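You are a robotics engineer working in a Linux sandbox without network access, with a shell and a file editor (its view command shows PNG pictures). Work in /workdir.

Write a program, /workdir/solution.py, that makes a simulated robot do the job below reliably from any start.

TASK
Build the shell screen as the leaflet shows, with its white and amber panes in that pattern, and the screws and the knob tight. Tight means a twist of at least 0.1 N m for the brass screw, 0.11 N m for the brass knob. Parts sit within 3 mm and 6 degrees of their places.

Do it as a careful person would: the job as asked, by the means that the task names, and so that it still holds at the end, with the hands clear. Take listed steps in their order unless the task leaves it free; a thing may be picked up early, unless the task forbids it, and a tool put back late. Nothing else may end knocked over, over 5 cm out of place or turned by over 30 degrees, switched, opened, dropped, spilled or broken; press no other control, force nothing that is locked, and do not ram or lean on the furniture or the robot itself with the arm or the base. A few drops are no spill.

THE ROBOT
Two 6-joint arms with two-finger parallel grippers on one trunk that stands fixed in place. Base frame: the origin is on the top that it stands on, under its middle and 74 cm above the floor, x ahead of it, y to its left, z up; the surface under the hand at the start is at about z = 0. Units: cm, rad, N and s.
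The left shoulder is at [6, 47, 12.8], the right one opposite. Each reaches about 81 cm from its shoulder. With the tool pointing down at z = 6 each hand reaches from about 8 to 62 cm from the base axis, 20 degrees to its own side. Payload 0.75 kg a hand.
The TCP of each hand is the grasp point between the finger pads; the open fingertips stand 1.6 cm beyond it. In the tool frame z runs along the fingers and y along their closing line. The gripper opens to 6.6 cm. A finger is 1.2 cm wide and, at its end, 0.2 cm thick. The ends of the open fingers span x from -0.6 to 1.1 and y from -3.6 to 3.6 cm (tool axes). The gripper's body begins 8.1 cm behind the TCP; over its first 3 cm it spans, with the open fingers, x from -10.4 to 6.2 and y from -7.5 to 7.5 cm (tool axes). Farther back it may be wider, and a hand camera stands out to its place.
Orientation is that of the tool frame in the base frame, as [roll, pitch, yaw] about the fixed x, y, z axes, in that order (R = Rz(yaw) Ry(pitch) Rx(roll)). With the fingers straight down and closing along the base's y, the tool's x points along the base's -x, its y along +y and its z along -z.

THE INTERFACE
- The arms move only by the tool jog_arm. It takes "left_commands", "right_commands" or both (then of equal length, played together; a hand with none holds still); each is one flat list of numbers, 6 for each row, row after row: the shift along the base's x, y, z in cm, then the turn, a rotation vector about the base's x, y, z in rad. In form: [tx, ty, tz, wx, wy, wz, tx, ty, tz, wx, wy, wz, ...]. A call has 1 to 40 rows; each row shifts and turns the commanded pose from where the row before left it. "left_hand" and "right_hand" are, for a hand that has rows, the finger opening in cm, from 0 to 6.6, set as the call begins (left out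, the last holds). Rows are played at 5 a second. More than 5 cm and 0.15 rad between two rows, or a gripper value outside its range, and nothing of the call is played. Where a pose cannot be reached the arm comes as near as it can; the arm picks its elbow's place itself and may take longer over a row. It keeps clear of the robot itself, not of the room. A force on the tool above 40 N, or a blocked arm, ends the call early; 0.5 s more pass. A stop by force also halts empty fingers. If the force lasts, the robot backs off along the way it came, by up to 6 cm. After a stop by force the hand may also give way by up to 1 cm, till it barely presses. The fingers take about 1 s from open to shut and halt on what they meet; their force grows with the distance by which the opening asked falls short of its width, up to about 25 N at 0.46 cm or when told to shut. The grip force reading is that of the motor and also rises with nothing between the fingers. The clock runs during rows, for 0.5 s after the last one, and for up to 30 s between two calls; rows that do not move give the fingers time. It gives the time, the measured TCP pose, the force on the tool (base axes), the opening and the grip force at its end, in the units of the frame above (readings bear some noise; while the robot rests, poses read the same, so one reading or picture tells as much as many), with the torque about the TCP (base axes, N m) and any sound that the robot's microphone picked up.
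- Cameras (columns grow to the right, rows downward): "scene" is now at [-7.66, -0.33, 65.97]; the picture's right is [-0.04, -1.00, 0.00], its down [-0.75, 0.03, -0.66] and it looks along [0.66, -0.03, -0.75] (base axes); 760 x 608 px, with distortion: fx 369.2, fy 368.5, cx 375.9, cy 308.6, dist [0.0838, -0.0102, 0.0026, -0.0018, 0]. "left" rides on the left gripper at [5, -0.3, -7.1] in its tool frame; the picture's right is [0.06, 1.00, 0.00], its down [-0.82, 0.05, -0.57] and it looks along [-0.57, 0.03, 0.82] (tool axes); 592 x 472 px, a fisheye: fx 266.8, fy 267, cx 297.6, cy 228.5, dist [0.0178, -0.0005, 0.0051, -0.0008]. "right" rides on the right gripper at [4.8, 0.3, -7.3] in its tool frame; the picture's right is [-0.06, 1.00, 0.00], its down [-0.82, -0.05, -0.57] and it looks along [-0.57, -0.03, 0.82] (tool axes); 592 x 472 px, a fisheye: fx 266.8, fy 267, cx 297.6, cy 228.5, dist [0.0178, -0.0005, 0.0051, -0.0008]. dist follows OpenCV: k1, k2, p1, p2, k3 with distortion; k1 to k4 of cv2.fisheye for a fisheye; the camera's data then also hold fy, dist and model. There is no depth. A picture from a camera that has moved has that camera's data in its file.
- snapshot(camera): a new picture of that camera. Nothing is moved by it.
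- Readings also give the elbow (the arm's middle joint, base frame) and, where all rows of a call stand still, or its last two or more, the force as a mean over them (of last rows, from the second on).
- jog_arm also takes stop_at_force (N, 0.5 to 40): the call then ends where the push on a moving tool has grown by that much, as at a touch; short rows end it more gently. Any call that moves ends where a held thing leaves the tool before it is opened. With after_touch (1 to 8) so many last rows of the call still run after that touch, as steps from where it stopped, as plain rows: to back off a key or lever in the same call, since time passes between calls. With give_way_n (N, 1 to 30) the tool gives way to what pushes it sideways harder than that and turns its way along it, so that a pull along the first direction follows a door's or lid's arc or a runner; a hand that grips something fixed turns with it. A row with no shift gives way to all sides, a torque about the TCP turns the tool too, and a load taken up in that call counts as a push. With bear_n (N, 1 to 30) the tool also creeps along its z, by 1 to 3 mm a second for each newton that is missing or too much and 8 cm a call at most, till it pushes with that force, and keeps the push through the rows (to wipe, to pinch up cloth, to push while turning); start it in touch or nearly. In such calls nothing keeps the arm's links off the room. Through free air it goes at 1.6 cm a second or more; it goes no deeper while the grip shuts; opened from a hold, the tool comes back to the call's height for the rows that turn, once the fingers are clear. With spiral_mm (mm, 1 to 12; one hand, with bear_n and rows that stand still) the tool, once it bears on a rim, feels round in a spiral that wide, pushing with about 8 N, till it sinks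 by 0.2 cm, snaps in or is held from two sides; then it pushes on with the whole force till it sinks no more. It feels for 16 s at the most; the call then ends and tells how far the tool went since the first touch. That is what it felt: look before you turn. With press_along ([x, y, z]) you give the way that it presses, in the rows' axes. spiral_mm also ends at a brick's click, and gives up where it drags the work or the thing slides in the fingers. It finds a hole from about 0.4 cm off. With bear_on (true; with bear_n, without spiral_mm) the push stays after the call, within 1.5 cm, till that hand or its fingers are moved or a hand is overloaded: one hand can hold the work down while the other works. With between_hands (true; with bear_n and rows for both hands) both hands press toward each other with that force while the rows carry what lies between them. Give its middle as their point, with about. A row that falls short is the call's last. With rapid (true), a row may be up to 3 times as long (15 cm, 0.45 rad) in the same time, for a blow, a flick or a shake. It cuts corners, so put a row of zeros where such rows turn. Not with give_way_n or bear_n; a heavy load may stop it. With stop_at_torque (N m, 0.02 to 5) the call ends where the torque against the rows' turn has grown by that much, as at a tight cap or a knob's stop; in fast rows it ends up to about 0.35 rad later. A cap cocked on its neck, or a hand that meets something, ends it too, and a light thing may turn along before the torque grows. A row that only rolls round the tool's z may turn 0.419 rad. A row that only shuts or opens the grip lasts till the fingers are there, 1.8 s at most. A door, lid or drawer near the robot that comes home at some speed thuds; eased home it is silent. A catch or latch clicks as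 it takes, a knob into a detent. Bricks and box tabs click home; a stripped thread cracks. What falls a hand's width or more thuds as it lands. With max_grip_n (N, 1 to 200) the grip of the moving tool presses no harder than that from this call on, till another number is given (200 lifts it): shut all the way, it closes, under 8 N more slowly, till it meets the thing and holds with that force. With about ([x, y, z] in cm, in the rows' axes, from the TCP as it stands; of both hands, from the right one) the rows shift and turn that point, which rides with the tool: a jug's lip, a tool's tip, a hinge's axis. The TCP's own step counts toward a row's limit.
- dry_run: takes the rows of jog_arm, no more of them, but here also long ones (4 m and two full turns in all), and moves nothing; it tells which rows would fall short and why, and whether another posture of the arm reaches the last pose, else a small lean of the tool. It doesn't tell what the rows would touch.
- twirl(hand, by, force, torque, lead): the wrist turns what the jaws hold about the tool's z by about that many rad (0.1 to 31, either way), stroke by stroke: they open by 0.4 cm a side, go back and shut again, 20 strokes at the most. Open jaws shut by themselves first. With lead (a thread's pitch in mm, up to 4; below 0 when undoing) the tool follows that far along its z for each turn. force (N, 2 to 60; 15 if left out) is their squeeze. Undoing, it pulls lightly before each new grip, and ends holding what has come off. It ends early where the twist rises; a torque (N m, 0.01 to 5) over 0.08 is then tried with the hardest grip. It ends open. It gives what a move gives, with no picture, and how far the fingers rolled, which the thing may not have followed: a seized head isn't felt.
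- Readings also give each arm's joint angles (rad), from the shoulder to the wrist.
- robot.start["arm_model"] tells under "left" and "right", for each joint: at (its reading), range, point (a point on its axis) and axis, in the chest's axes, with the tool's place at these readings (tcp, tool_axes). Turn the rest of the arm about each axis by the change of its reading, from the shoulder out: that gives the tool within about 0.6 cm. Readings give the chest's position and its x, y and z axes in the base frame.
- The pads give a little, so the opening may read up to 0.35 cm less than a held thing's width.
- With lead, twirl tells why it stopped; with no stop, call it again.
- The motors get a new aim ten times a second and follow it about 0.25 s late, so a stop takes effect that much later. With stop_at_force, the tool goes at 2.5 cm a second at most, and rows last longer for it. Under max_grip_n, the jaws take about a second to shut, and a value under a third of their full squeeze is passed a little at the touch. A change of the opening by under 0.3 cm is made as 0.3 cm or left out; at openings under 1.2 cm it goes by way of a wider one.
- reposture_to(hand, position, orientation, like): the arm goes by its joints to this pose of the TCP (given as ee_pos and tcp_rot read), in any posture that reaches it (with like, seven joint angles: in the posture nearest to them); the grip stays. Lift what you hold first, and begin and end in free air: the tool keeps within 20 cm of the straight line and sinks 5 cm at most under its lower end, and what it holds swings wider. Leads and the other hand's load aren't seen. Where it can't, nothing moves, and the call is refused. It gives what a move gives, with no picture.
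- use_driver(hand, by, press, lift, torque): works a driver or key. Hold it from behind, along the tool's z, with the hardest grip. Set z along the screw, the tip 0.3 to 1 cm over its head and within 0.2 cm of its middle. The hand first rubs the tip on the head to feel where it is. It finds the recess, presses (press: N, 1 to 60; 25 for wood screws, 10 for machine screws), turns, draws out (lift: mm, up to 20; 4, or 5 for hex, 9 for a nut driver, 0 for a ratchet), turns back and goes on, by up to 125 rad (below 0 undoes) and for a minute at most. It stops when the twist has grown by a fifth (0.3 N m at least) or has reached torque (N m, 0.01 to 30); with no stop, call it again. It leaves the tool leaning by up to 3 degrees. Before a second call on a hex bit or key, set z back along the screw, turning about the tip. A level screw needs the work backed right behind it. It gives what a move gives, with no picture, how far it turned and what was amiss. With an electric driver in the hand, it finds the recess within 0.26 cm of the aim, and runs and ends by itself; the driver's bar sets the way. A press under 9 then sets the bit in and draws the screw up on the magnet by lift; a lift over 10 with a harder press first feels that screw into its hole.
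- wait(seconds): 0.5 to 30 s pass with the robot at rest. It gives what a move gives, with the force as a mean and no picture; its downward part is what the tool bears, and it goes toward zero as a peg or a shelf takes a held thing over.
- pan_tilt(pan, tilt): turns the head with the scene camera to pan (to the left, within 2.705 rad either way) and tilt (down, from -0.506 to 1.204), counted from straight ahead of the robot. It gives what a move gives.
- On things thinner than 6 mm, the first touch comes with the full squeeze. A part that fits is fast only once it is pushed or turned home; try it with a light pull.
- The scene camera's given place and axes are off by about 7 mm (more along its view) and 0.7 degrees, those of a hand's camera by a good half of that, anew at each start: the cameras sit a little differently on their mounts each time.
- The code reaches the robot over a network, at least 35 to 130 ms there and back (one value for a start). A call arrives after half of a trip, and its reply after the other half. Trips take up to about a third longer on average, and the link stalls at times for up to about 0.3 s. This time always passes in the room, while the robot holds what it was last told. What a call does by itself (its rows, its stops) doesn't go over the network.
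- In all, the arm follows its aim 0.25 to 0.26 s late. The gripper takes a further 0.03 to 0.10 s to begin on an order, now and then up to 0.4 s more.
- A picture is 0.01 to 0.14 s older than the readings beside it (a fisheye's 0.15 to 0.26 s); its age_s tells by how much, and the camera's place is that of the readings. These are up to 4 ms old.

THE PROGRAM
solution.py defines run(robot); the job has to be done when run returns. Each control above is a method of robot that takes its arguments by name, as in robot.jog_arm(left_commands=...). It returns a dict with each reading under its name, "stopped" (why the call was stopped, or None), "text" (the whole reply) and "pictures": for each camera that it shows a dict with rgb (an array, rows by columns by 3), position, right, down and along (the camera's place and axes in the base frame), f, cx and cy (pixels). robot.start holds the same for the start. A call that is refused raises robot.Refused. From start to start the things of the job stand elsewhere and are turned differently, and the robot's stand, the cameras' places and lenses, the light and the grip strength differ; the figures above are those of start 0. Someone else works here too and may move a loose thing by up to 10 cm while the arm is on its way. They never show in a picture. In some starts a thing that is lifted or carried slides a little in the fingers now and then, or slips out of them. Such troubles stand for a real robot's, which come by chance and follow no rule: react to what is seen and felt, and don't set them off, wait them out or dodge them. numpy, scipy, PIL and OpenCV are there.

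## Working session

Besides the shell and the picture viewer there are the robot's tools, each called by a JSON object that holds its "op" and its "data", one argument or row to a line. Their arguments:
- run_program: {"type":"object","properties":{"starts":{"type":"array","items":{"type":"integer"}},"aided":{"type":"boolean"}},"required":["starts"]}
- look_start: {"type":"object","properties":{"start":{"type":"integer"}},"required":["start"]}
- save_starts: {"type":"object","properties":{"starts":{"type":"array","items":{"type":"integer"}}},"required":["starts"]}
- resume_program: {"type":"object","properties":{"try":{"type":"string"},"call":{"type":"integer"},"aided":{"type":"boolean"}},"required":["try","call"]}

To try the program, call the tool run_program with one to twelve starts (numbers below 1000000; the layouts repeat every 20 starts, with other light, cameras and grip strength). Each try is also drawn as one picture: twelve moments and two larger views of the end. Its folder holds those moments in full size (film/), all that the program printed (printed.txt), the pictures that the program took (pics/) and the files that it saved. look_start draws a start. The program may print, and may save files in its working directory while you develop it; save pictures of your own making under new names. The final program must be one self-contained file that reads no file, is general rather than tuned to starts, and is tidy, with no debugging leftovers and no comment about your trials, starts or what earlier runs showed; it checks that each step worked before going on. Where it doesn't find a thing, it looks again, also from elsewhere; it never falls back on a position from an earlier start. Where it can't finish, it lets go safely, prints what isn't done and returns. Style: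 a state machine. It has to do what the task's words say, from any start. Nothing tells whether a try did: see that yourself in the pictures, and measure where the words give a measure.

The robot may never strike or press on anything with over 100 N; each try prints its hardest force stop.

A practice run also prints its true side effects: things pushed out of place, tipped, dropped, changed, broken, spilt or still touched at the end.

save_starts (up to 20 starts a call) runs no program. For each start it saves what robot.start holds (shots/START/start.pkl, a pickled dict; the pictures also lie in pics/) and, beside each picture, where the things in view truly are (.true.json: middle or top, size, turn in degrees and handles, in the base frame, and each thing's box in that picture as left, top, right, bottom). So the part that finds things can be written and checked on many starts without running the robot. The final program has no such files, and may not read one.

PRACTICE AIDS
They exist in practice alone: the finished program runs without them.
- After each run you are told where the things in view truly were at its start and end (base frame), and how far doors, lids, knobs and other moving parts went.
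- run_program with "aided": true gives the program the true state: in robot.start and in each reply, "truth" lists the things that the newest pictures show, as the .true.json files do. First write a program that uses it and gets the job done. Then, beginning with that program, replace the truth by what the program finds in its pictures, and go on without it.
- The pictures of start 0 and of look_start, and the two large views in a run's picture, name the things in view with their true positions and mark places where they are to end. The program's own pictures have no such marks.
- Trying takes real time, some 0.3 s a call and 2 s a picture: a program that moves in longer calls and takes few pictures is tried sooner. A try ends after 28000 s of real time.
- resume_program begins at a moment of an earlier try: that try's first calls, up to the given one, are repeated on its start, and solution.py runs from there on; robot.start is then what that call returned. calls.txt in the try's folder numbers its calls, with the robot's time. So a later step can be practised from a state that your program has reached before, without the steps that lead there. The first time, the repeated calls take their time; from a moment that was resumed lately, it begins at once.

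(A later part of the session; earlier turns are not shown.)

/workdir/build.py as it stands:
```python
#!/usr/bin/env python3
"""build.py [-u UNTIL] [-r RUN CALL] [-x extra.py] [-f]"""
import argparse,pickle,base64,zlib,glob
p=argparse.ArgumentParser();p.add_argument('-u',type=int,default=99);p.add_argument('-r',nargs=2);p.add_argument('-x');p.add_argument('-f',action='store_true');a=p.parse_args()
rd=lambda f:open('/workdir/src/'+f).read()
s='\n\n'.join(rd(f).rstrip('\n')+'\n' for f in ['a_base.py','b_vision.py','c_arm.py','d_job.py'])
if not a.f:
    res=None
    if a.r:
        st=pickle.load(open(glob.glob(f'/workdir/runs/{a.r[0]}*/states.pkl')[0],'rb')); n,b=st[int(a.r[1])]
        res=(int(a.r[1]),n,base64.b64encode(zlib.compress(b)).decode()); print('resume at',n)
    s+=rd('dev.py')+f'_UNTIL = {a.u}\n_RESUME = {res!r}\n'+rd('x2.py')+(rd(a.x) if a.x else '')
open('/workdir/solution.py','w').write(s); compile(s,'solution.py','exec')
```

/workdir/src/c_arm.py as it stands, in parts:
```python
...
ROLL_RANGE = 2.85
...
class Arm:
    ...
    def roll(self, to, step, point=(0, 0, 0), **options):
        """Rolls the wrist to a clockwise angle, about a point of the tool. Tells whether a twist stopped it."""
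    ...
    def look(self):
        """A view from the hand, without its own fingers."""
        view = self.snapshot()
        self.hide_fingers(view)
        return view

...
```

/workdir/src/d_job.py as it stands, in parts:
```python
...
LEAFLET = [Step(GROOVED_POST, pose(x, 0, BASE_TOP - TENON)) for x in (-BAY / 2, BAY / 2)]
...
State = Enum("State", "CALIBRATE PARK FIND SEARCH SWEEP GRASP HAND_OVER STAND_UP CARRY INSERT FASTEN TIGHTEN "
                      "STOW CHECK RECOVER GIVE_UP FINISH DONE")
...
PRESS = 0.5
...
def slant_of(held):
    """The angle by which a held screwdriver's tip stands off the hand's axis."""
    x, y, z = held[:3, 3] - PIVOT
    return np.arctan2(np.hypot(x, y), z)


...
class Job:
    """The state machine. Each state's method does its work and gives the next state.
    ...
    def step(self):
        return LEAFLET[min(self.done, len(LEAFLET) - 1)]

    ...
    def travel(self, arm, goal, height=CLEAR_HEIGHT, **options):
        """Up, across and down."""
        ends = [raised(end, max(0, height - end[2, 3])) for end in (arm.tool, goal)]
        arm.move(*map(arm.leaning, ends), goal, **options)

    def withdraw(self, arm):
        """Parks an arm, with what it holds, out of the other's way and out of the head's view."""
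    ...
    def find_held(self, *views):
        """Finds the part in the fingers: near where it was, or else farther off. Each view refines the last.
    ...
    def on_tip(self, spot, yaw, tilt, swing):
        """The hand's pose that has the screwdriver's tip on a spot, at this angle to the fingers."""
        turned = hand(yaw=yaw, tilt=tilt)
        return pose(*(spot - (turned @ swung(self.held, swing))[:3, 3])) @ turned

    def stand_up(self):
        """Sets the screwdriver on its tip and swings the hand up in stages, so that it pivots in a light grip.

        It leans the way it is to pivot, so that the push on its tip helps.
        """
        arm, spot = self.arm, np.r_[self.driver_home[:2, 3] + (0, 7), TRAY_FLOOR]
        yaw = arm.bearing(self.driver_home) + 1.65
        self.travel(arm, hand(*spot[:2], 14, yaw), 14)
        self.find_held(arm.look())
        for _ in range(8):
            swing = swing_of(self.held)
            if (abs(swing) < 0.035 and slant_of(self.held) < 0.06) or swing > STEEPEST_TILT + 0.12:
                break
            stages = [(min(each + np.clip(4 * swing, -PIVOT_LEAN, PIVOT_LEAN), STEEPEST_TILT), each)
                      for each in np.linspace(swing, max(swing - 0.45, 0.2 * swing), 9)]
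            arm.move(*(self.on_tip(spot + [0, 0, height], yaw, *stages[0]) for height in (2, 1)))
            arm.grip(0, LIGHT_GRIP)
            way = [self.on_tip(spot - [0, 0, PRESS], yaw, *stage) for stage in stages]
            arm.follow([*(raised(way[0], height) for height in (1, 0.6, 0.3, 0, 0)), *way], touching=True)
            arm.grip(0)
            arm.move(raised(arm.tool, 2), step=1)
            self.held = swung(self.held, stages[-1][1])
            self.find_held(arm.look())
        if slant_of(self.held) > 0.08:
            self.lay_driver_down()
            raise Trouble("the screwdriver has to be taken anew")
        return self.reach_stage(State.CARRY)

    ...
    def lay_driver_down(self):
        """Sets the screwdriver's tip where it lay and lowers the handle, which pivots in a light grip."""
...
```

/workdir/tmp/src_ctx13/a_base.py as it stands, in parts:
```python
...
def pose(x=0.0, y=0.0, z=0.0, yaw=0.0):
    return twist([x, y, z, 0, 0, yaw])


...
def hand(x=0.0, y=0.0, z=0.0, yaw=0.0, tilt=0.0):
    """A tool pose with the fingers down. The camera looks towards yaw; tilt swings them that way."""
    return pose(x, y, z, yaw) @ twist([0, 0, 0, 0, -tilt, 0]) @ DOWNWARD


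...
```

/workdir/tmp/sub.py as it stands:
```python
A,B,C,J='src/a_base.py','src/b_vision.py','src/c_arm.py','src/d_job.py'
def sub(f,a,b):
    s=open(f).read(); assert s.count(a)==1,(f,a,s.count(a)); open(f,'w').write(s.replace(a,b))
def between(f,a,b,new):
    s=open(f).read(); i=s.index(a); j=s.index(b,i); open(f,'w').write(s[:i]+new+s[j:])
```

```bash
cd /workdir && sed -n '83,135p' runs/049_start3/printed.txt | cut -c1-190; for d in runs/040_start{24,26,30,31,32}; do echo $d; awk '/== .*GRASP step 14/{p=1} /== .*STOW/{p=0} p' $d/printed.txt | grep -E "find_held|^==|^[A-Z_]+:|grip .0, 200" | cut -c1-100; done
```

```text
== #749 t=1585 GRASP step 14 screwdriver frame (23.43,-1.63,-0.01|0.0,0.0,-17.6)
   #750 right -> (26.68,-36.66,5.26|0.0,-0.0,175.1) err [0.16 0.06 0.04|0.2 -0.7 -0.2] F [1.1, -0.4, -2.2] w 5.26 
   #751 fit 5 score 0.69 at (26.57,-36.65,0.42|-0.1,0.6,-4.4) moved [-0.01 0.00 0.04|-0.1 0.6 0.4] sd [0.02 0.01 0.02|0.4 0.3 0.1]
   #751 fit 5 score 0.33 at (26.82,-36.69,0.38|0.0,-0.5,175.0) moved [-0.24 0.01 0.00|0.0 -0.5 -0.1] sd [0.03 0.02 0.04|0.4 0.3 0.4]
   #752 right -> (26.67,-36.66,3.10|0.0,-0.0,175.6) err [0.12 -0.01 0.05|0.0 -0.2 0.1] F [-0.1, -1.5, -1.5] w 5.26 
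   #753 right -> (26.67,-36.66,2.30|0.0,-0.0,175.6) err [-0.00 -0.03 -0.10|-0.1 -0.0 0.1] F [-0.4, 0.5, -2.2] w 5.26 
   #754 grip (0, 200) w 3.33 force 32.9
   #755 right -> (26.65,-36.67,6.20|0.1,-0.1,175.7) err [-0.16 -0.04 -0.15|-0.1 0.3 -0.1] F [4.3, 1.4, -1.1] w 3.33 
   #756 fit DRIVER score 0.52 at (33.23,-37.27,4.87|-0.2,-83.1,-6.0) moved [-0.40 -0.21 -0.10|-1.7 1.7 -0.3] sd [0.03 0.01 0.01|0.2 0.2 1.0]
   #756 fit DRIVER score 0.53 at (33.23,-37.27,4.86|-13.3,-82.8,7.0) moved [-0.42 -0.21 -0.11|-1.9 1.8 1.3] sd [0.03 0.01 0.01|0.1 0.2 2.1]
   #756 fit DRIVER score 0.21 at (24.56,-36.70,-0.62|-2.7,15.1,-4.5) moved [-0.49 -0.31 0.10|-2.6 3.3 0.1] sd [0.15 0.26 0.05|1.9 1.1 2.9]
   #756 fit DRIVER score 0.24 at (26.42,-36.53,-1.07|0.2,-0.2,-4.9) moved [0.03 0.01 -0.13|0.4 -0.5 -0.5] sd [0.09 0.13 0.04|1.0 0.7 2.8]
   #756 fit DRIVER score 0.26 at (27.64,-36.77,-1.16|-1.1,-11.9,-4.9) moved [-0.16 -0.13 -0.32|-1.0 -0.8 -0.5] sd [0.07 0.07 0.03|0.6 0.5 2.8]
   #756 fit DRIVER score 0.30 at (29.83,-36.96,0.85|-4.4,-35.4,-1.7) moved [1.22 -0.16 0.86|-2.9 -12.8 1.9] sd [0.04 0.03 0.03|0.3 0.6 2.9]
   #756 fit DRIVER score 0.32 at (30.22,-37.03,0.89|-4.1,-40.9,-2.4) moved [0.37 -0.20 0.54|-2.7 -6.9 1.3] sd [0.06 0.03 0.03|0.3 0.8 3.1]
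   #756 fit DRIVER score 0.44 at (31.94,-37.30,2.34|-4.6,-64.2,-2.6) moved [1.36 -0.34 0.35|-2.9 -18.7 0.2] sd [0.10 0.02 0.02|0.2 0.8 2.6]
   #756 fit DRIVER score 0.60 at (32.68,-37.29,3.59|-11.5,-74.2,4.9) moved [1.49 -0.28 0.27|-2.8 -17.4 2.0] sd [0.09 0.02 0.02|0.2 0.6 2.4]
   #756 fit DRIVER score 0.60 at (32.75,-37.31,3.75|-1.1,-75.6,-5.9) moved [0.33 -0.29 0.09|-2.4 -7.1 -0.7] sd [0.06 0.01 0.01|0.1 0.4 2.3]
   #756 fit DRIVER score 0.57 at (33.19,-37.25,4.74|-22.0,-80.4,15.6) moved [0.05 -0.20 -0.10|-2.1 -1.1 3.1] sd [0.05 0.01 0.01|0.1 0.3 2.4]
   #756 fit DRIVER score 0.51 at (33.21,-37.32,4.85|-9.6,-83.0,2.9) moved [-1.22 -0.27 -0.00|-2.2 8.4 0.9] sd [0.03 0.01 0.01|0.2 0.3 1.9]
   #756 fit DRIVER score 0.46 at (33.42,-37.34,5.37|-14.9,-85.7,8.0) moved [-2.09 -0.27 0.05|-2.3 17.1 1.1] sd [0.05 0.01 0.01|0.2 0.4 2.0]
   #756 fit SHAFT score 0.57 at (32.74,-37.11,3.63|-11.1,-74.5,6.0) moved [0.06 0.19 -0.02|1.5 -0.3 0.2] sd [0.14 0.02 0.06|0.3 1.1 0.8]
   #756 find_held held (-6.37,0.09,-2.44|-10.5,-74.5,-170.1) [([28.3, -37.0, 5.8], -7.0, 1)]
== #756 t=1596 STAND_UP step 14 screwdriver frame (23.43,-1.63,-0.01|0.0,0.0,-17.6)
   #757 right -> (26.57,-29.65,14.00|0.0,-0.0,121.3) err [-0.13 -0.02 0.02|0.4 -0.1 -0.2] F [-1.0, -2.8, -2.5] w 3.33 
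   #758 fit DRIVER score 0.71 at (29.51,-35.10,11.64|-9.9,-75.0,-51.1) moved [0.06 -0.19 0.00|-1.5 -0.5 -0.2] sd [0.07 0.01 0.01|0.1 0.4 1.1]
   #758 fit SHAFT score 0.72 at (29.52,-35.11,11.66|-10.0,-75.1,-51.0) moved [0.01 -0.00 -0.01|-0.0 -0.1 0.0] sd [0.13 0.01 0.05|0.2 1.1 0.8]
   #758 find_held held (-6.39,0.28,-2.37|-11.6,-75.1,-170.6) [([27.2, -31.8, 13.8], -61.0, 0)]
   #759 right -> (27.29,-30.83,8.08|-0.0,-81.4,121.3) err [-0.02 -0.06 -0.28|-0.4 -0.4 0.4] F [1.5, 0.9, -2.7] w 3.33 
   #760 grip (0, 12) w 3.36 force 14.6
   #761 right -> (27.76,-31.62,6.40|0.0,-63.8,121.3) err [0.24 0.13 0.66|0.8 -0.4 -0.4] F [-2.7, -1.0, 11.0] w 3.36 T
   #762 grip (0,) w 3.33 force 32.1
   #763 right -> (28.02,-31.50,9.06|-1.6,-64.3,122.4) err [-0.09 -0.05 -0.12|-0.1 -0.1 0.1] F [-1.8, 0.1, -2.4] w 3.33 
   #764 fit DRIVER score 0.44 at (27.12,-30.09,2.40|0.2,9.8,-57.1) moved [0.79 -0.14 0.04|-1.1 -4.5 -0.5] sd [0.06 0.03 0.01|0.2 0.4 1.2]
   #764 fit DRIVER score 0.68 at (27.05,-30.72,2.31|-2.6,6.7,-54.7) moved [1.28 -0.55 0.09|-4.3 -7.5 1.8] sd [0.03 0.01 0.00|0.1 0.3 2.9]
   #764 fit DRIVER score 0.27 at (24.37,-26.09,6.78|0.5,69.7,-55.5) moved [0.54 -0.37 0.17|-3.1 -1.4 -1.9] sd [0.10 0.20 0.03|1.4 0.8 2.7]
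   #764 fit DRIVER score 0.32 at (25.19,-26.15,5.04|5.3,51.9,-55.5) moved [1.01 0.25 -0.18|1.8 -7.8 -0.6] sd [0.05 0.07 0.02|0.5 0.5 3.0]
   #764 fit DRIVER score 0.32 at (24.84,-26.73,4.63|1.1,47.3,-54.2) moved [0.11 -0.32 -0.18|-3.0 -0.9 0.4] sd [0.05 0.03 0.02|0.2 0.5 3.0]
   #764 fit DRIVER score 0.28 at (25.48,-27.50,3.68|0.3,34.6,-56.6) moved [0.11 -0.18 -0.14|-1.9 -2.2 -0.7] sd [0.08 0.04 0.01|0.3 0.6 3.0]
   #764 fit DRIVER score 0.63 at (26.93,-30.53,2.38|-2.6,8.9,-55.0) moved [2.31 -0.60 0.34|-4.8 -16.5 1.1] sd [0.04 0.01 0.01|0.1 0.4 3.0]
   #764 fit DRIVER score 0.70 at (27.07,-30.74,2.30|-2.9,6.4,-57.7) moved [1.27 -0.55 0.08|-4.0 -7.5 -1.2] sd [0.03 0.01 0.00|0.1 0.3 2.4]
   #764 fit DRIVER score 0.75 at (27.08,-30.76,2.30|-2.7,6.2,-56.4) moved [-0.04 -0.50 0.05|-3.6 3.8 0.4] sd [0.03 0.01 0.01|0.1 0.3 2.8]
   #764 fit DRIVER score 0.74 at (27.05,-30.75,2.30|-2.9,6.4,-56.9) moved [-1.39 -0.46 0.30|-3.3 15.4 0.4] sd [0.03 0.01 0.00|0.1 0.3 2.5]
   #764 fit DRIVER score 0.59 at (27.32,-31.21,2.18|-3.0,1.3,-61.1) moved [-2.17 -0.44 0.49|-3.6 21.9 -3.5] sd [0.06 0.01 0.01|0.1 0.5 2.8]
   #764 fit DRIVER score 0.34 at (28.35,-32.26,2.04|-0.4,-9.6,-58.7) moved [-2.21 -0.10 0.26|-0.5 22.3 -1.4] sd [0.12 0.02 0.02|0.2 0.8 2.6]
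   #764 fit DRIVER score 0.15 at (30.11,-34.94,3.82|-0.6,-44.2,-57.5) moved [0.10 -0.03 0.02|0.0 -0.8 -0.5] sd [0.11 0.03 0.05|0.4 0.8 3.2]
   #764 fit SHAFT score 0.74 at (27.11,-30.81,2.33|-2.8,5.8,-56.5) moved [0.05 -0.01 0.04|-0.1 -0.4 -0.1] sd [0.10 0.02 0.05|0.2 1.0 0.9]
   #764 find_held held (-5.62,0.50,-3.78|-7.9,-58.0,-175.3) [([27.5, -31.4, 7.0], -129.0, 90)]
   #765 right -> (27.76,-31.61,7.79|-0.0,-75.8,121.3) err [0.05 -0.02 -0.14|-0.1 0.0 0.3] F [2.4, -1.7, -2.6] w 3.33 
   #766 grip (0, 12) w 3.36 force 14.3
   #767 right -> (27.74,-31.58,6.37|0.0,-50.0,121.3) err [0.25 0.07 0.41|0.5 -0.5 -0.5] F [0.5, -0.5, 5.1] w 3.36 T
   #768 grip (0,) w 3.3 force 31.8
   #769 right -> (27.98,-31.51,8.79|-1.1,-50.2,121.6) err [-0.10 0.03 -0.04|0.1 0.0 0.1] F [-0.4, -0.8, -3.8] w 3.3 
runs/040_start24
== #671 t=1444 GRASP step 14 screwdriver frame (22.84,-1.95,-0.00|0.0,-0.0,-14.4)
   #678 find_held held (-6.23,-0.58,-2.34|9.4,-75.4,175.4) []
== #678 t=1456 STAND_UP step 14 screwdriver frame (22.84,-1.95,-0.00|0.0,-0.0,-14.4)
   #680 find_held held (-6.17,-0.56,-2.39|9.6,-75.1,174.8) []
   #686 find_held held (-4.44,-0.32,-3.68|4.4,-52.9,177.7) []
   #692 find_held held (-3.02,-0.02,-4.20|1.1,-40.7,178.9) []
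   #698 find_held held (-0.74,0.12,-4.90|-0.6,-18.9,178.7) []
   #704 find_held held (-0.09,0.20,-4.77|-1.7,-14.0,179.6) []
== #704 t=1523 CARRY step 14 screwdriver frame (22.84,-1.95,-0.00|0.0,-0.0,-14.4)
   #708 find_held held (-0.14,0.21,-4.62|-1.7,-13.2,180.0) []
== #708 t=1534 TIGHTEN step 14 screwdriver frame (22.98,-2.00,0.00|0.0,-0.1,-14.5)
   #718 find_held held (-0.11,0.23,-4.66|-1.8,-13.2,-179.3) []
== #731 t=1577 CARRY step 15 screwdriver frame (22.97,-2.00,0.00|0.0,-0.1,-14.5)
   #735 find_held held (-0.23,0.21,-4.70|-1.7,-13.5,-179.5) []
== #735 t=1586 TIGHTEN step 15 screwdriver frame (22.92,-2.02,-0.00|-0.0,-0.1,-14.5)
   #745 find_held held (-0.24,0.20,-4.66|-1.6,-13.6,-179.5) []
runs/040_start26
== #620 t=1336 GRASP step 14 screwdriver frame (23.15,-3.79,-0.00|-0.1,-0.0,-15.5)
   #627 find_held held (-6.60,-0.21,-1.08|15.3,-82.9,165.9) []
== #627 t=1347 STAND_UP step 14 screwdriver frame (23.15,-3.79,-0.00|-0.1,-0.0,-15.5)
   #629 find_held held (-6.63,-0.23,-1.39|11.2,-80.6,170.0) []
   #635 find_held held (-5.27,0.06,-3.79|3.0,-57.0,175.5) []
   #641 find_held held (-2.79,0.41,-5.77|-0.2,-31.2,174.3) []
   #647 find_held held (-0.17,0.32,-6.38|-1.5,-6.2,175.3) []
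== #647 t=1395 CARRY step 14 screwdriver frame (23.15,-3.79,-0.00|-0.1,-0.0,-15.5)
   #651 find_held held (-0.25,0.37,-6.28|-1.6,-8.1,175.5) []
== #651 t=1406 TIGHTEN step 14 screwdriver frame (23.30,-3.95,-0.01|-0.1,-0.1,-15.2)
   #655 find_held held (-0.25,0.36,-6.28|-1.3,-7.9,175.6) []
== #662 t=1428 CARRY step 15 screwdriver frame (23.33,-3.94,-0.01|-0.1,-0.1,-15.2)
   #666 find_held held (-0.27,0.33,-6.29|-1.1,-7.0,175.5) []
== #666 t=1439 TIGHTEN step 15 screwdriver frame (23.28,-3.99,-0.01|-0.1,-0.0,-15.2)
   #669 find_held held (-0.26,0.32,-6.25|-1.1,-7.0,174.6) []
runs/040_start30
== #674 t=1361 GRASP step 14 screwdriver frame (23.59,-3.50,0.01|0.0,-0.0,-18.0)
GRASP: the screwdriver is gone
== #676 t=1363 RECOVER step 14 screwdriver frame (23.59,-3.50,0.01|0.0,-0.0,-18.0)
== #680 t=1376 PARK step 14 screwdriver frame (23.64,-3.56,-0.00|0.0,0.0,-18.1)
== #680 t=1376 FIND step 14 screwdriver frame (23.64,-3.56,-0.00|0.0,0.0,-18.1)
== #683 t=1386 GRASP step 14 screwdriver frame (23.64,-3.56,-0.00|0.0,0.0,-18.1)
   #690 find_held held (-6.58,0.10,-1.46|-5.7,-81.0,-175.3) []
== #690 t=1398 STAND_UP step 14 screwdriver frame (23.64,-3.56,-0.00|0.0,0.0,-18.1)
   #692 find_held held (-6.58,0.10,-1.46|-4.3,-80.6,-176.8) []
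   #698 find_held held (-5.36,0.21,-3.77|-1.5,-57.7,179.5) []
   #704 find_held held (-3.16,0.39,-5.83|-1.4,-31.5,177.0) []
   #710 find_held held (-0.72,0.21,-6.53|-0.9,-8.5,176.6) []
   #716 find_held held (0.11,0.61,-6.74|-3.8,-2.3,-178.7) []
   #722 find_held held (0.03,0.71,-6.70|-4.9,-2.8,-174.6) []
   #728 find_held held (-0.12,0.66,-6.66|-5.1,-4.0,-174.4) []
   #734 find_held held (-0.20,0.31,-6.48|-2.5,-4.1,-174.8) []
== #734 t=1499 CARRY step 14 screwdriver frame (23.64,-3.56,-0.00|0.0,0.0,-18.1)
   #738 find_held held (-0.19,0.45,-6.43|-3.9,-5.5,-174.6) []
== #738 t=1510 TIGHTEN step 14 screwdriver frame (23.74,-3.54,-0.01|0.0,0.0,-18.0)
   #743 find_held held (-0.22,0.67,-6.43|-5.7,-5.4,-173.8) []
== #750 t=1532 CARRY step 15 screwdriver frame (23.72,-3.55,-0.01|0.0,0.0,-18.0)
   #754 find_held held (-0.30,0.52,-6.34|-4.2,-5.1,-174.1) []
== #754 t=1539 TIGHTEN step 15 screwdriver frame (23.66,-3.56,-0.01|0.0,-0.0,-18.1)
   #760 find_held held (-0.30,0.53,-6.34|-4.3,-5.4,-174.6) []
runs/040_start31
== #664 t=1346 GRASP step 14 screwdriver frame (23.37,-3.46,-0.01|-0.1,0.0,-13.0)
   #672 find_held held (-6.69,-0.20,-1.30|-5.8,-81.6,-173.0) []
== #672 t=1359 STAND_UP step 14 screwdriver frame (23.37,-3.46,-0.01|-0.1,0.0,-13.0)
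   #674 find_held held (-6.67,-0.18,-1.07|-6.8,-82.8,-172.2) []
   #680 find_held held (-5.44,-0.02,-3.69|-1.7,-58.5,-178.3) []
   #686 find_held held (-2.51,0.16,-6.19|0.1,-24.4,178.6) []
   #692 find_held held (-0.56,0.43,-6.58|-2.7,-7.0,178.8) []
   #698 find_held held (0.08,0.65,-6.65|-4.2,-1.6,-174.8) []
   #704 find_held held (0.06,0.63,-6.63|-4.4,-1.8,-174.7) []
   #710 find_held held (-0.14,0.40,-6.58|-2.8,-3.3,-174.0) []
   #716 find_held held (-0.03,0.34,-6.58|-2.2,-2.4,-173.8) []
== #716 t=1458 CARRY step 14 screwdriver frame (23.37,-3.46,-0.01|-0.1,0.0,-13.0)
   #720 find_held held (-0.10,0.60,-6.40|-4.3,-3.1,-172.9) []
== #720 t=1469 TIGHTEN step 14 screwdriver frame (23.51,-3.52,-0.02|-0.0,0.0,-13.1)
   #727 find_held held (-0.14,0.62,-6.35|-4.8,-3.3,-173.8) []
== #738 t=1500 CARRY step 15 screwdriver frame (23.53,-3.55,-0.02|-0.0,0.0,-13.1)
   #742 find_held held (-0.51,0.56,-6.13|-4.4,-5.6,-173.4) []
== #742 t=1509 TIGHTEN step 15 screwdriver frame (23.52,-3.55,-0.01|-0.1,0.0,-13.0)
   #746 find_held held (-0.44,0.30,-6.37|-1.9,-5.7,-174.0) []
runs/040_start32
== #696 t=1457 GRASP step 14 screwdriver frame (23.27,-3.38,-0.00|-0.1,0.1,-14.4)
GRASP: the screwdriver is gone
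== #698 t=1459 RECOVER step 14 screwdriver frame (23.27,-3.38,-0.00|-0.1,0.1,-14.4)
== #702 t=1472 PARK step 14 screwdriver frame (23.41,-3.53,0.00|-0.0,0.0,-14.8)
== #702 t=1472 FIND step 14 screwdriver frame (23.41,-3.53,0.00|-0.0,0.0,-14.8)
== #705 t=1482 GRASP step 14 screwdriver frame (23.41,-3.53,0.00|-0.0,0.0,-14.8)
GRASP: the screwdriver is gone
== #707 t=1485 RECOVER step 14 screwdriver frame (23.41,-3.53,0.00|-0.0,0.0,-14.8)
== #711 t=1498 PARK step 14 screwdriver frame (23.41,-3.54,0.00|-0.0,0.0,-14.8)
== #711 t=1498 FIND step 14 screwdriver frame (23.41,-3.54,0.00|-0.0,0.0,-14.8)
== #714 t=1508 GRASP step 14 screwdriver frame (23.41,-3.54,0.00|-0.0,0.0,-14.8)
   #722 find_held held (-6.64,-0.07,-1.37|-7.5,-81.6,-172.4) []
== #722 t=1521 STAND_UP step 14 screwdriver frame (23.41,-3.54,0.00|-0.0,0.0,-14.8)
   #724 find_held held (-6.63,-0.07,-1.42|-8.1,-81.2,-171.8) []
   #730 find_held held (-5.28,0.13,-3.77|-2.2,-57.4,-178.8) []
   #736 find_held held (-2.94,0.45,-5.70|-2.7,-32.4,178.1) []
   #742 find_held held (-0.20,0.28,-6.37|-1.9,-6.6,177.6) []
== #742 t=1567 CARRY step 14 screwdriver frame (23.41,-3.54,0.00|-0.0,0.0,-14.8)
   #746 find_held held (-0.27,0.35,-6.24|-2.4,-8.1,178.2) []
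== #746 t=1577 TIGHTEN step 14 screwdriver frame (23.43,-3.54,-0.00|-0.0,0.0,-14.6)
   #751 find_held held (-0.25,0.39,-6.28|-2.6,-7.9,178.8) []
== #761 t=1606 CARRY step 15 screwdriver frame (23.44,-3.52,-0.00|-0.0,0.0,-14.6)
   #765 find_held held (-0.52,0.27,-6.18|-1.1,-9.5,179.1) []
== #765 t=1614 TIGHTEN step 15 screwdriver frame (23.35,-3.51,-0.01|-0.0,0.0,-14.4)
   #772 find_held held (-0.52,0.28,-6.23|-1.3,-9.7,178.5) []
```

```bash
cd /workdir && cp -r src tmp/src_ctx15a && cat > tmp/e1.py <<'EOF'
exec(open('/workdir/tmp/sub.py').read())
sub(J,'''        It leans the way it is to pivot, so that the push on its tip helps.
        """
''','''        It leans the way it is to pivot, so that the push on its tip helps. Meanwhile the hand goes sideways
        until it is over the tip, and a little more, as the push bends the arm the other way.
        """
''')
sub(J,'''            way = [self.on_tip(spot - [0, 0, PRESS], yaw, *stage) for stage in stages]
''','''            way = [self.on_tip(spot - [0, 0, PRESS], yaw, *stage) @ pose(y=sideways)
                   for stage, sideways in zip(stages, np.linspace(0, self.held[1, 3] + PRESS / 2, 9))]
''')
EOF
python3 tmp/e1.py
cat > src/x12.py <<'EOF'
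# dev: repeated stand-ups of the driver
LEAFLET[:] = [LEAFLET[14]] * 5
def _carry(job):
    arm = job.arm
    job.travel(arm, hand(20, -15, 25), 26)
    job.find_held(arm.look())
    arm.roll(ROLL_RANGE, 0.3); arm.roll(0, 0.3)
    job.find_held(arm.look())
    print('   RESULT', job.held[:3, 3], 'slant %.3f' % slant_of(job.held))
    job.lay_driver_down(); job.withdraw(arm)
    job.done += 1; job.setbacks = 0; job.kind = job.step.kind
    return State.FIND if job.done < len(LEAFLET) else State.FINISH
Job.carry = _carry
Job.berth = lambda job, side: None
EOF
./build.py -x x12.py
```

```text
(no output)
```

{"op": "run_program", "data": {
  "starts": [3,1],
  "aided": true
}}

```text
start 3: the program ran to its end; ended at 726 s after 279 calls; force stops 0; side effects: none; picture: runs/050_start3/film.png
truly, at the start (base frame, cm): screen frame middle [32.9, -2.7, 8.4], turned 91.0 degrees; white pane middle [22.3, 29.7, 3.4], turned -87.0 degrees; amber pane middle [34.2, 30.4, 3.4], turned -87.0 degrees; white pane middle [26.2, 29.9, 3.4], turned -87.0 degrees; amber pane middle [38.2, 30.6, 3.4], turned -87.0 degrees; white pane middle [30.2, 30.1, 3.4], turned -87.0 degrees; amber pane middle [42.2, 30.8, 3.4], turned -87.0 degrees; grooved post middle [26.9, 18.9, 8.3], turned -87.0 degrees; grooved post middle [38.9, 19.6, 8.3], turned -87.0 degrees; cross bar middle [34.6, -29.5, 1.2], turned -90.0 degrees; cross bar middle [29.8, -29.2, 1.2], turned -99.0 degrees; cross bar middle [25.0, -28.8, 1.2], turned -92.0 degrees; top rail middle [33.1, -22.6, 1.9], turned -4.0 degrees; brass screw middle [41.6, -36.2, 1.4], turned -94.0 degrees; brass screw middle [41.4, -39.7, 1.4], turned -94.0 degrees; brass knob middle [41.6, -30.0, 1.8], turned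 -94.0 degrees
truly, at the end (base frame, cm): screen frame middle [32.9, -2.7, 8.4], turned 91.0 degrees; white pane middle [22.3, 29.7, 3.4], turned -87.0 degrees; amber pane middle [34.2, 30.4, 3.4], turned -87.0 degrees; white pane middle [26.2, 29.9, 3.4], turned -87.0 degrees; amber pane middle [38.2, 30.6, 3.4], turned -87.0 degrees; white pane middle [30.2, 30.1, 3.4], turned -87.0 degrees; amber pane middle [42.2, 30.8, 3.4], turned -87.0 degrees; grooved post middle [26.9, 18.9, 8.3], turned -87.0 degrees; grooved post middle [38.9, 19.6, 8.3], turned -87.0 degrees; cross bar middle [34.6, -29.3, 1.2], turned -90.0 degrees; cross bar middle [29.8, -29.0, 1.2], turned -99.0 degrees; cross bar middle [25.0, -28.6, 1.2], turned -92.0 degrees; top rail middle [33.1, -22.4, 1.9], turned -4.0 degrees; brass screw middle [41.6, -36.1, 1.4], turned -94.0 degrees; brass screw middle [41.4, -39.5, 1.4], turned -94.0 degrees; brass knob middle [41.6, -29.8, 1.8], turned -94.0 degrees
  #263 right -> (27.80,-31.56,6.71|0.0,-19.5,121.2) err [0.14 0.22 0.36|0.5 -0.9 -0.3] F [1.5, -1.0, 5.3] w 3.16 T
   #264 grip (0,) w 3.14 force 31.5
   #265 right -> (27.94,-31.34,9.06|-1.0,-19.4,121.3) err [0.01 -0.01 -0.06|-0.0 0.0 -0.3] F [2.8, 1.2, -1.0] w 3.14 
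   #266 fit DRIVER score 0.64 at (26.98,-29.15,2.30|2.2,16.9,-62.1) moved [-0.01 0.03 0.06|0.3 -0.1 -0.2] sd [0.02 0.04 0.02|0.3 0.2 1.3]
   #266 fit SHAFT score 0.90 at (27.00,-29.11,2.32|2.5,17.1,-62.1) moved [-0.03 0.04 0.00|0.3 0.2 -0.0] sd [0.05 0.05 0.07|0.5 0.8 1.2]
   #266 find_held held (-0.10,-0.07,-7.10|2.2,-2.2,177.1) []
   #267 right -> (20.00,-15.00,25.00|0.0,-0.0,-0.0) err [-0.17 0.21 0.16|0.5 -0.4 -0.2] F [0.7, 2.0, 0.2] w 3.14 
   #268 fit DRIVER score 0.63 at (19.78,-14.81,18.11|1.4,-1.9,176.3) moved [0.03 -0.03 0.03|-0.3 -0.1 -0.5] sd [0.02 0.04 0.02|0.3 0.2 1.3]
   #268 fit SHAFT score 0.77 at (19.80,-14.83,18.11|1.6,-1.8,176.3) moved [-0.02 0.02 0.00|0.1 0.1 -0.0] sd [0.05 0.05 0.07|0.5 0.8 1.2]
   #268 find_held held (-0.11,-0.05,-7.08|2.1,-2.1,176.5) []
   #269 roll (2.85, 0.3) {} -> False at 2.85 Tz 0.054 (19.81,-14.80,25.16|0.1,0.6,-101.2) w 3.14 
   #270 roll (0, 0.3) {} -> False at 0.01 Tz -0.051 (19.82,-14.77,25.14|-0.1,-0.7,61.6) w 3.14 
   #271 fit DRIVER score 0.61 at (19.89,-14.79,18.10|2.1,-1.6,-122.1) moved [0.03 -0.02 0.01|-0.2 -0.1 -0.1] sd [0.02 0.04 0.02|0.3 0.2 1.3]
   #271 fit SHAFT score 0.90 at (19.93,-14.78,18.10|2.3,-1.4,-122.1) moved [-0.03 0.02 0.00|0.2 0.2 -0.0] sd [0.05 0.05 0.07|0.5 0.8 1.2]
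   #271 find_held held (-0.11,-0.06,-7.07|2.2,-2.1,176.4) []
   RESULT [ 0.11 -0.06  7.07] slant 0.018
   #272 right -> (31.26,-36.97,9.99|0.0,17.9,175.7) err [0.00 0.13 0.06|0.5 -0.3 -0.1] F [2.7, 2.7, -1.0] w 3.14 
   #273 right -> (31.26,-36.97,7.89|0.0,17.9,175.7) err [0.02 0.06 0.05|0.3 -0.2 -0.1] F [0.0, 1.4, -2.3] w 3.14 
   #274 grip (0, 12) w 3.16 force 14.0
   #275 right -> (31.26,-36.97,6.99|0.0,17.9,175.7) err [0.04 0.07 0.05|0.3 -0.0 -0.1] F [3.8, 2.1, 1.1] w 3.16 T
   #276 right -> (26.75,-36.63,2.30|0.0,-0.0,175.7) err [0.30 0.06 0.06|0.1 -0.3 -0.1] F [-0.7, -0.9, -2.4] w 3.14 T
   #277 grip (4.8,) w 4.82 force 0.0
   #278 right -> (27.04,-36.58,8.37|-0.0,0.2,175.6) err [-0.08 0.01 -0.13|0.0 0.1 -0.1] F [-2.5, -1.2, -3.2] w 4.82 
   #279 right -> (22.00,-31.00,26.00|0.0,-0.0,34.4) err [-0.04 -0.06 0.01|0.3 -0.3 0.2] F [-3.1, -2.5, -6.4] w 4.82 
== #279 t=726 FINISH step 5 screwdriver frame (33.02,-2.39,0.00|-0.0,0.0,-88.4)
calls 279 real 821

start 1: the program ran to its end; ended at 742 s after 277 calls; force stops 0; side effects: none; picture: runs/050_start1/film.png
truly, at the start (base frame, cm): screen frame middle [34.3, 2.0, 8.4], turned -22.0 degrees; white pane middle [23.6, 31.7, 3.4], turned -95.0 degrees; amber pane middle [35.6, 30.7, 3.4], turned -95.0 degrees; white pane middle [27.6, 31.4, 3.4], turned -95.0 degrees; amber pane middle [39.6, 30.4, 3.4], turned -95.0 degrees; white pane middle [31.6, 31.0, 3.4], turned -95.0 degrees; amber pane middle [43.6, 30.1, 3.4], turned -95.0 degrees; grooved post middle [26.7, 20.4, 8.3], turned -95.0 degrees; grooved post middle [38.7, 19.4, 8.3], turned -95.0 degrees; cross bar middle [35.7, -27.7, 1.2], turned -94.0 degrees; cross bar middle [31.0, -27.0, 1.2], turned -103.0 degrees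; cross bar middle [26.2, -26.3, 1.2], turned -96.0 degrees; top rail middle [34.7, -20.6, 1.9], turned -8.0 degrees; brass screw middle [42.2, -34.9, 1.4], turned -98.0 degrees; brass screw middle [41.7, -38.3, 1.4], turned -98.0 degrees; brass knob middle [42.6, -28.7, 1.8], turned -98.0 degrees
truly, at the end (base frame, cm): screen frame middle [34.3, 2.0, 8.4], turned -22.0 degrees; white pane middle [23.6, 31.7, 3.4], turned -95.0 degrees; amber pane middle [35.6, 30.7, 3.4], turned -95.0 degrees; white pane middle [27.6, 31.4, 3.4], turned -95.0 degrees; amber pane middle [39.6, 30.4, 3.4], turned -95.0 degrees; white pane middle [31.6, 31.0, 3.4], turned -95.0 degrees; amber pane middle [43.6, 30.1, 3.4], turned -95.0 degrees; grooved post middle [26.7, 20.4, 8.3], turned -95.0 degrees; grooved post middle [38.7, 19.4, 8.3], turned -95.0 degrees; cross bar middle [35.7, -27.5, 1.2], turned -94.0 degrees; cross bar middle [31.0, -26.8, 1.2], turned -103.0 degrees; cross bar middle [26.1, -26.1, 1.2], turned -99.0 degrees; top rail middle [34.7, -20.5, 1.9], turned -8.0 degrees; brass knob middle [42.7, -28.5, 1.8], turned -98.0 degrees; stubby screwdriver middle [29.0, -34.2, 2.1], turned -8.0 degrees; pane rack middle [33.2, 26.4, 1.2], turned -95.0 degrees
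core 0.54 at (19.84,-14.92,19.17|1.2,-8.2,-116.9) moved [0.21 0.02 0.12|-0.8 -0.9 -1.2] sd [0.02 0.02 0.01|0.2 0.1 2.0]
   #269 fit DRIVER score 0.59 at (19.82,-14.90,19.17|0.6,-8.2,-115.9) moved [-0.92 -0.06 0.35|-1.9 10.5 -0.3] sd [0.02 0.02 0.01|0.2 0.1 2.1]
   #269 fit DRIVER score 0.31 at (18.88,-17.00,19.52|3.4,-31.8,-119.9) moved [0.19 -0.08 -0.04|-1.8 -1.9 -3.0] sd [0.09 0.04 0.03|0.4 0.8 3.2]
   #269 fit DRIVER score 0.34 at (18.65,-17.37,18.76|3.2,-33.4,-119.9) moved [-1.15 -0.23 -0.65|-2.9 8.0 -2.9] sd [0.09 0.04 0.03|0.2 0.6 3.7]
   #269 fit DRIVER score 0.23 at (18.45,-18.19,20.23|6.8,-45.5,-121.7) moved [-0.72 -0.06 0.09|-1.8 7.1 -3.2] sd [0.15 0.04 0.02|0.4 1.3 3.8]
   #269 fit DRIVER score 0.21 at (18.19,-18.67,20.54|5.3,-53.9,-118.3) moved [-1.32 -0.15 0.16|-1.4 10.5 -0.3] sd [0.19 0.04 0.02|0.4 1.4 4.4]
   #269 fit DRIVER score 0.10 at (17.77,-19.92,22.61|13.1,-74.5,-124.4) moved [-0.08 0.01 -0.08|0.1 1.2 0.1] sd [0.15 0.03 0.03|0.5 1.1 4.5]
   #269 fit DRIVER score 0.19 at (17.57,-20.42,23.92|140.7,-82.6,107.0) moved [0.10 0.03 -0.25|-0.8 -8.2 -1.3] sd [0.13 0.03 0.06|0.5 0.8 3.8]
   #269 fit DRIVER score 0.17 at (17.29,-20.48,24.39|165.0,-81.9,82.0) moved [-0.66 -0.25 -0.21|-2.0 1.1 1.3] sd [0.15 0.03 0.08|0.5 0.8 3.7]
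   #269 fit DRIVER score 0.13 at (17.67,-20.17,26.47|169.1,-66.3,80.8) moved [0.26 0.04 -0.12|0.2 -2.8 -1.9] sd [0.15 0.02 0.09|0.4 0.9 3.4]
   #269 fit SHAFT score 0.78 at (19.81,-14.92,19.17|0.6,-8.3,-115.9) moved [0.02 -0.01 -0.00|-0.1 -0.1 0.0] sd [0.05 0.02 0.06|0.4 0.8 1.2]
   #269 find_held held (-0.21,0.02,-5.96|0.5,-9.2,176.6) []
   RESULT [0.21 0.02 5.96] slant 0.036
   #270 right -> (31.88,-35.00,8.93|0.0,17.3,171.5) err [0.11 0.08 0.08|0.6 -0.2 0.0] F [-1.4, 0.5, -2.7] w 2.84 
   #271 right -> (31.88,-35.00,6.83|0.0,17.3,171.5) err [0.08 0.11 0.03|0.1 -0.0 -0.1] F [0.9, 0.9, -2.9] w 2.84 
   #272 grip (0, 12) w 2.84 force 13.7
   #273 right -> (31.88,-35.00,5.93|0.0,17.3,171.5) err [0.11 0.02 0.11|0.2 -0.4 0.0] F [-0.3, 0.6, 0.5] w 2.84 T
   #274 right -> (28.20,-34.45,2.30|0.0,0.0,171.5) err [0.20 0.09 0.01|0.3 -0.3 0.1] F [2.8, 2.7, 0.8] w 2.84 T
   #275 grip (4.8,) w 4.82 force 0.1
   #276 right -> (28.39,-34.42,8.31|-0.2,0.2,171.5) err [-0.06 0.03 -0.02|-0.0 0.0 0.0] F [-1.6, 0.4, -1.4] w 4.82 
   #277 right -> (22.00,-31.00,26.00|0.0,-0.0,34.4) err [-0.21 -0.08 -0.03|0.6 -0.4 0.0] F [0.1, -0.4, -2.0] w 4.82 
== #277 t=742 FINISH step 5 screwdriver frame (34.32,2.07,-0.00|0.0,0.0,-21.7)
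calls 277 real 883
```

```bash
cd /workdir && ls && grep -E "RESULT|^[A-Z_]+:" runs/050*/printed.txt; ls runs | tail -15; wc -l src/*.py
```

```text
build.py
pics
runs
shots
solution.py
src
start0
tmp
runs/050_start1/printed.txt:   RESULT [0.04 0.03 6.04] slant 0.009
runs/050_start1/printed.txt:   RESULT [0.15 0.08 5.91] slant 0.030
runs/050_start1/printed.txt:   RESULT [0.02 0.19 6.41] slant 0.030
runs/050_start1/printed.txt:   RESULT [0.06 0.01 6.  ] slant 0.011
runs/050_start1/printed.txt:   RESULT [0.21 0.02 5.96] slant 0.036
runs/050_start3/printed.txt:   RESULT [-0.16 -0.14  6.97] slant 0.031
runs/050_start3/printed.txt:   RESULT [-0.05  0.    6.63] slant 0.008
runs/050_start3/printed.txt:   RESULT [-0.19 -0.23  6.93] slant 0.044
runs/050_start3/printed.txt:   RESULT [0.1  0.25 6.76] slant 0.041
runs/050_start3/printed.txt:   RESULT [ 0.11 -0.06  7.07] slant 0.018
041_start3
042_start0
042_start3
043_start0
043_start3
044_start0
044_start3
045_start0
046_start0
046_start3
047_start3
048_start3
049_start3
050_start1
050_start3
   223 src/a_base.py
   269 src/b_vision.py
   347 src/c_arm.py
   938 src/d_job.py
    83 src/dev.py
    25 src/t_search.py
    24 src/t_tow.py
    38 src/x1.py
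    21 src/x10.py
    17 src/x11.py
    14 src/x12.py
    57 src/x2.py
    55 src/x3.py
    27 src/x4.py
    96 src/x5.py
     4 src/x6.py
    14 src/x7.py
    14 src/x8.py
    40 src/x9.py
  2306 total
```

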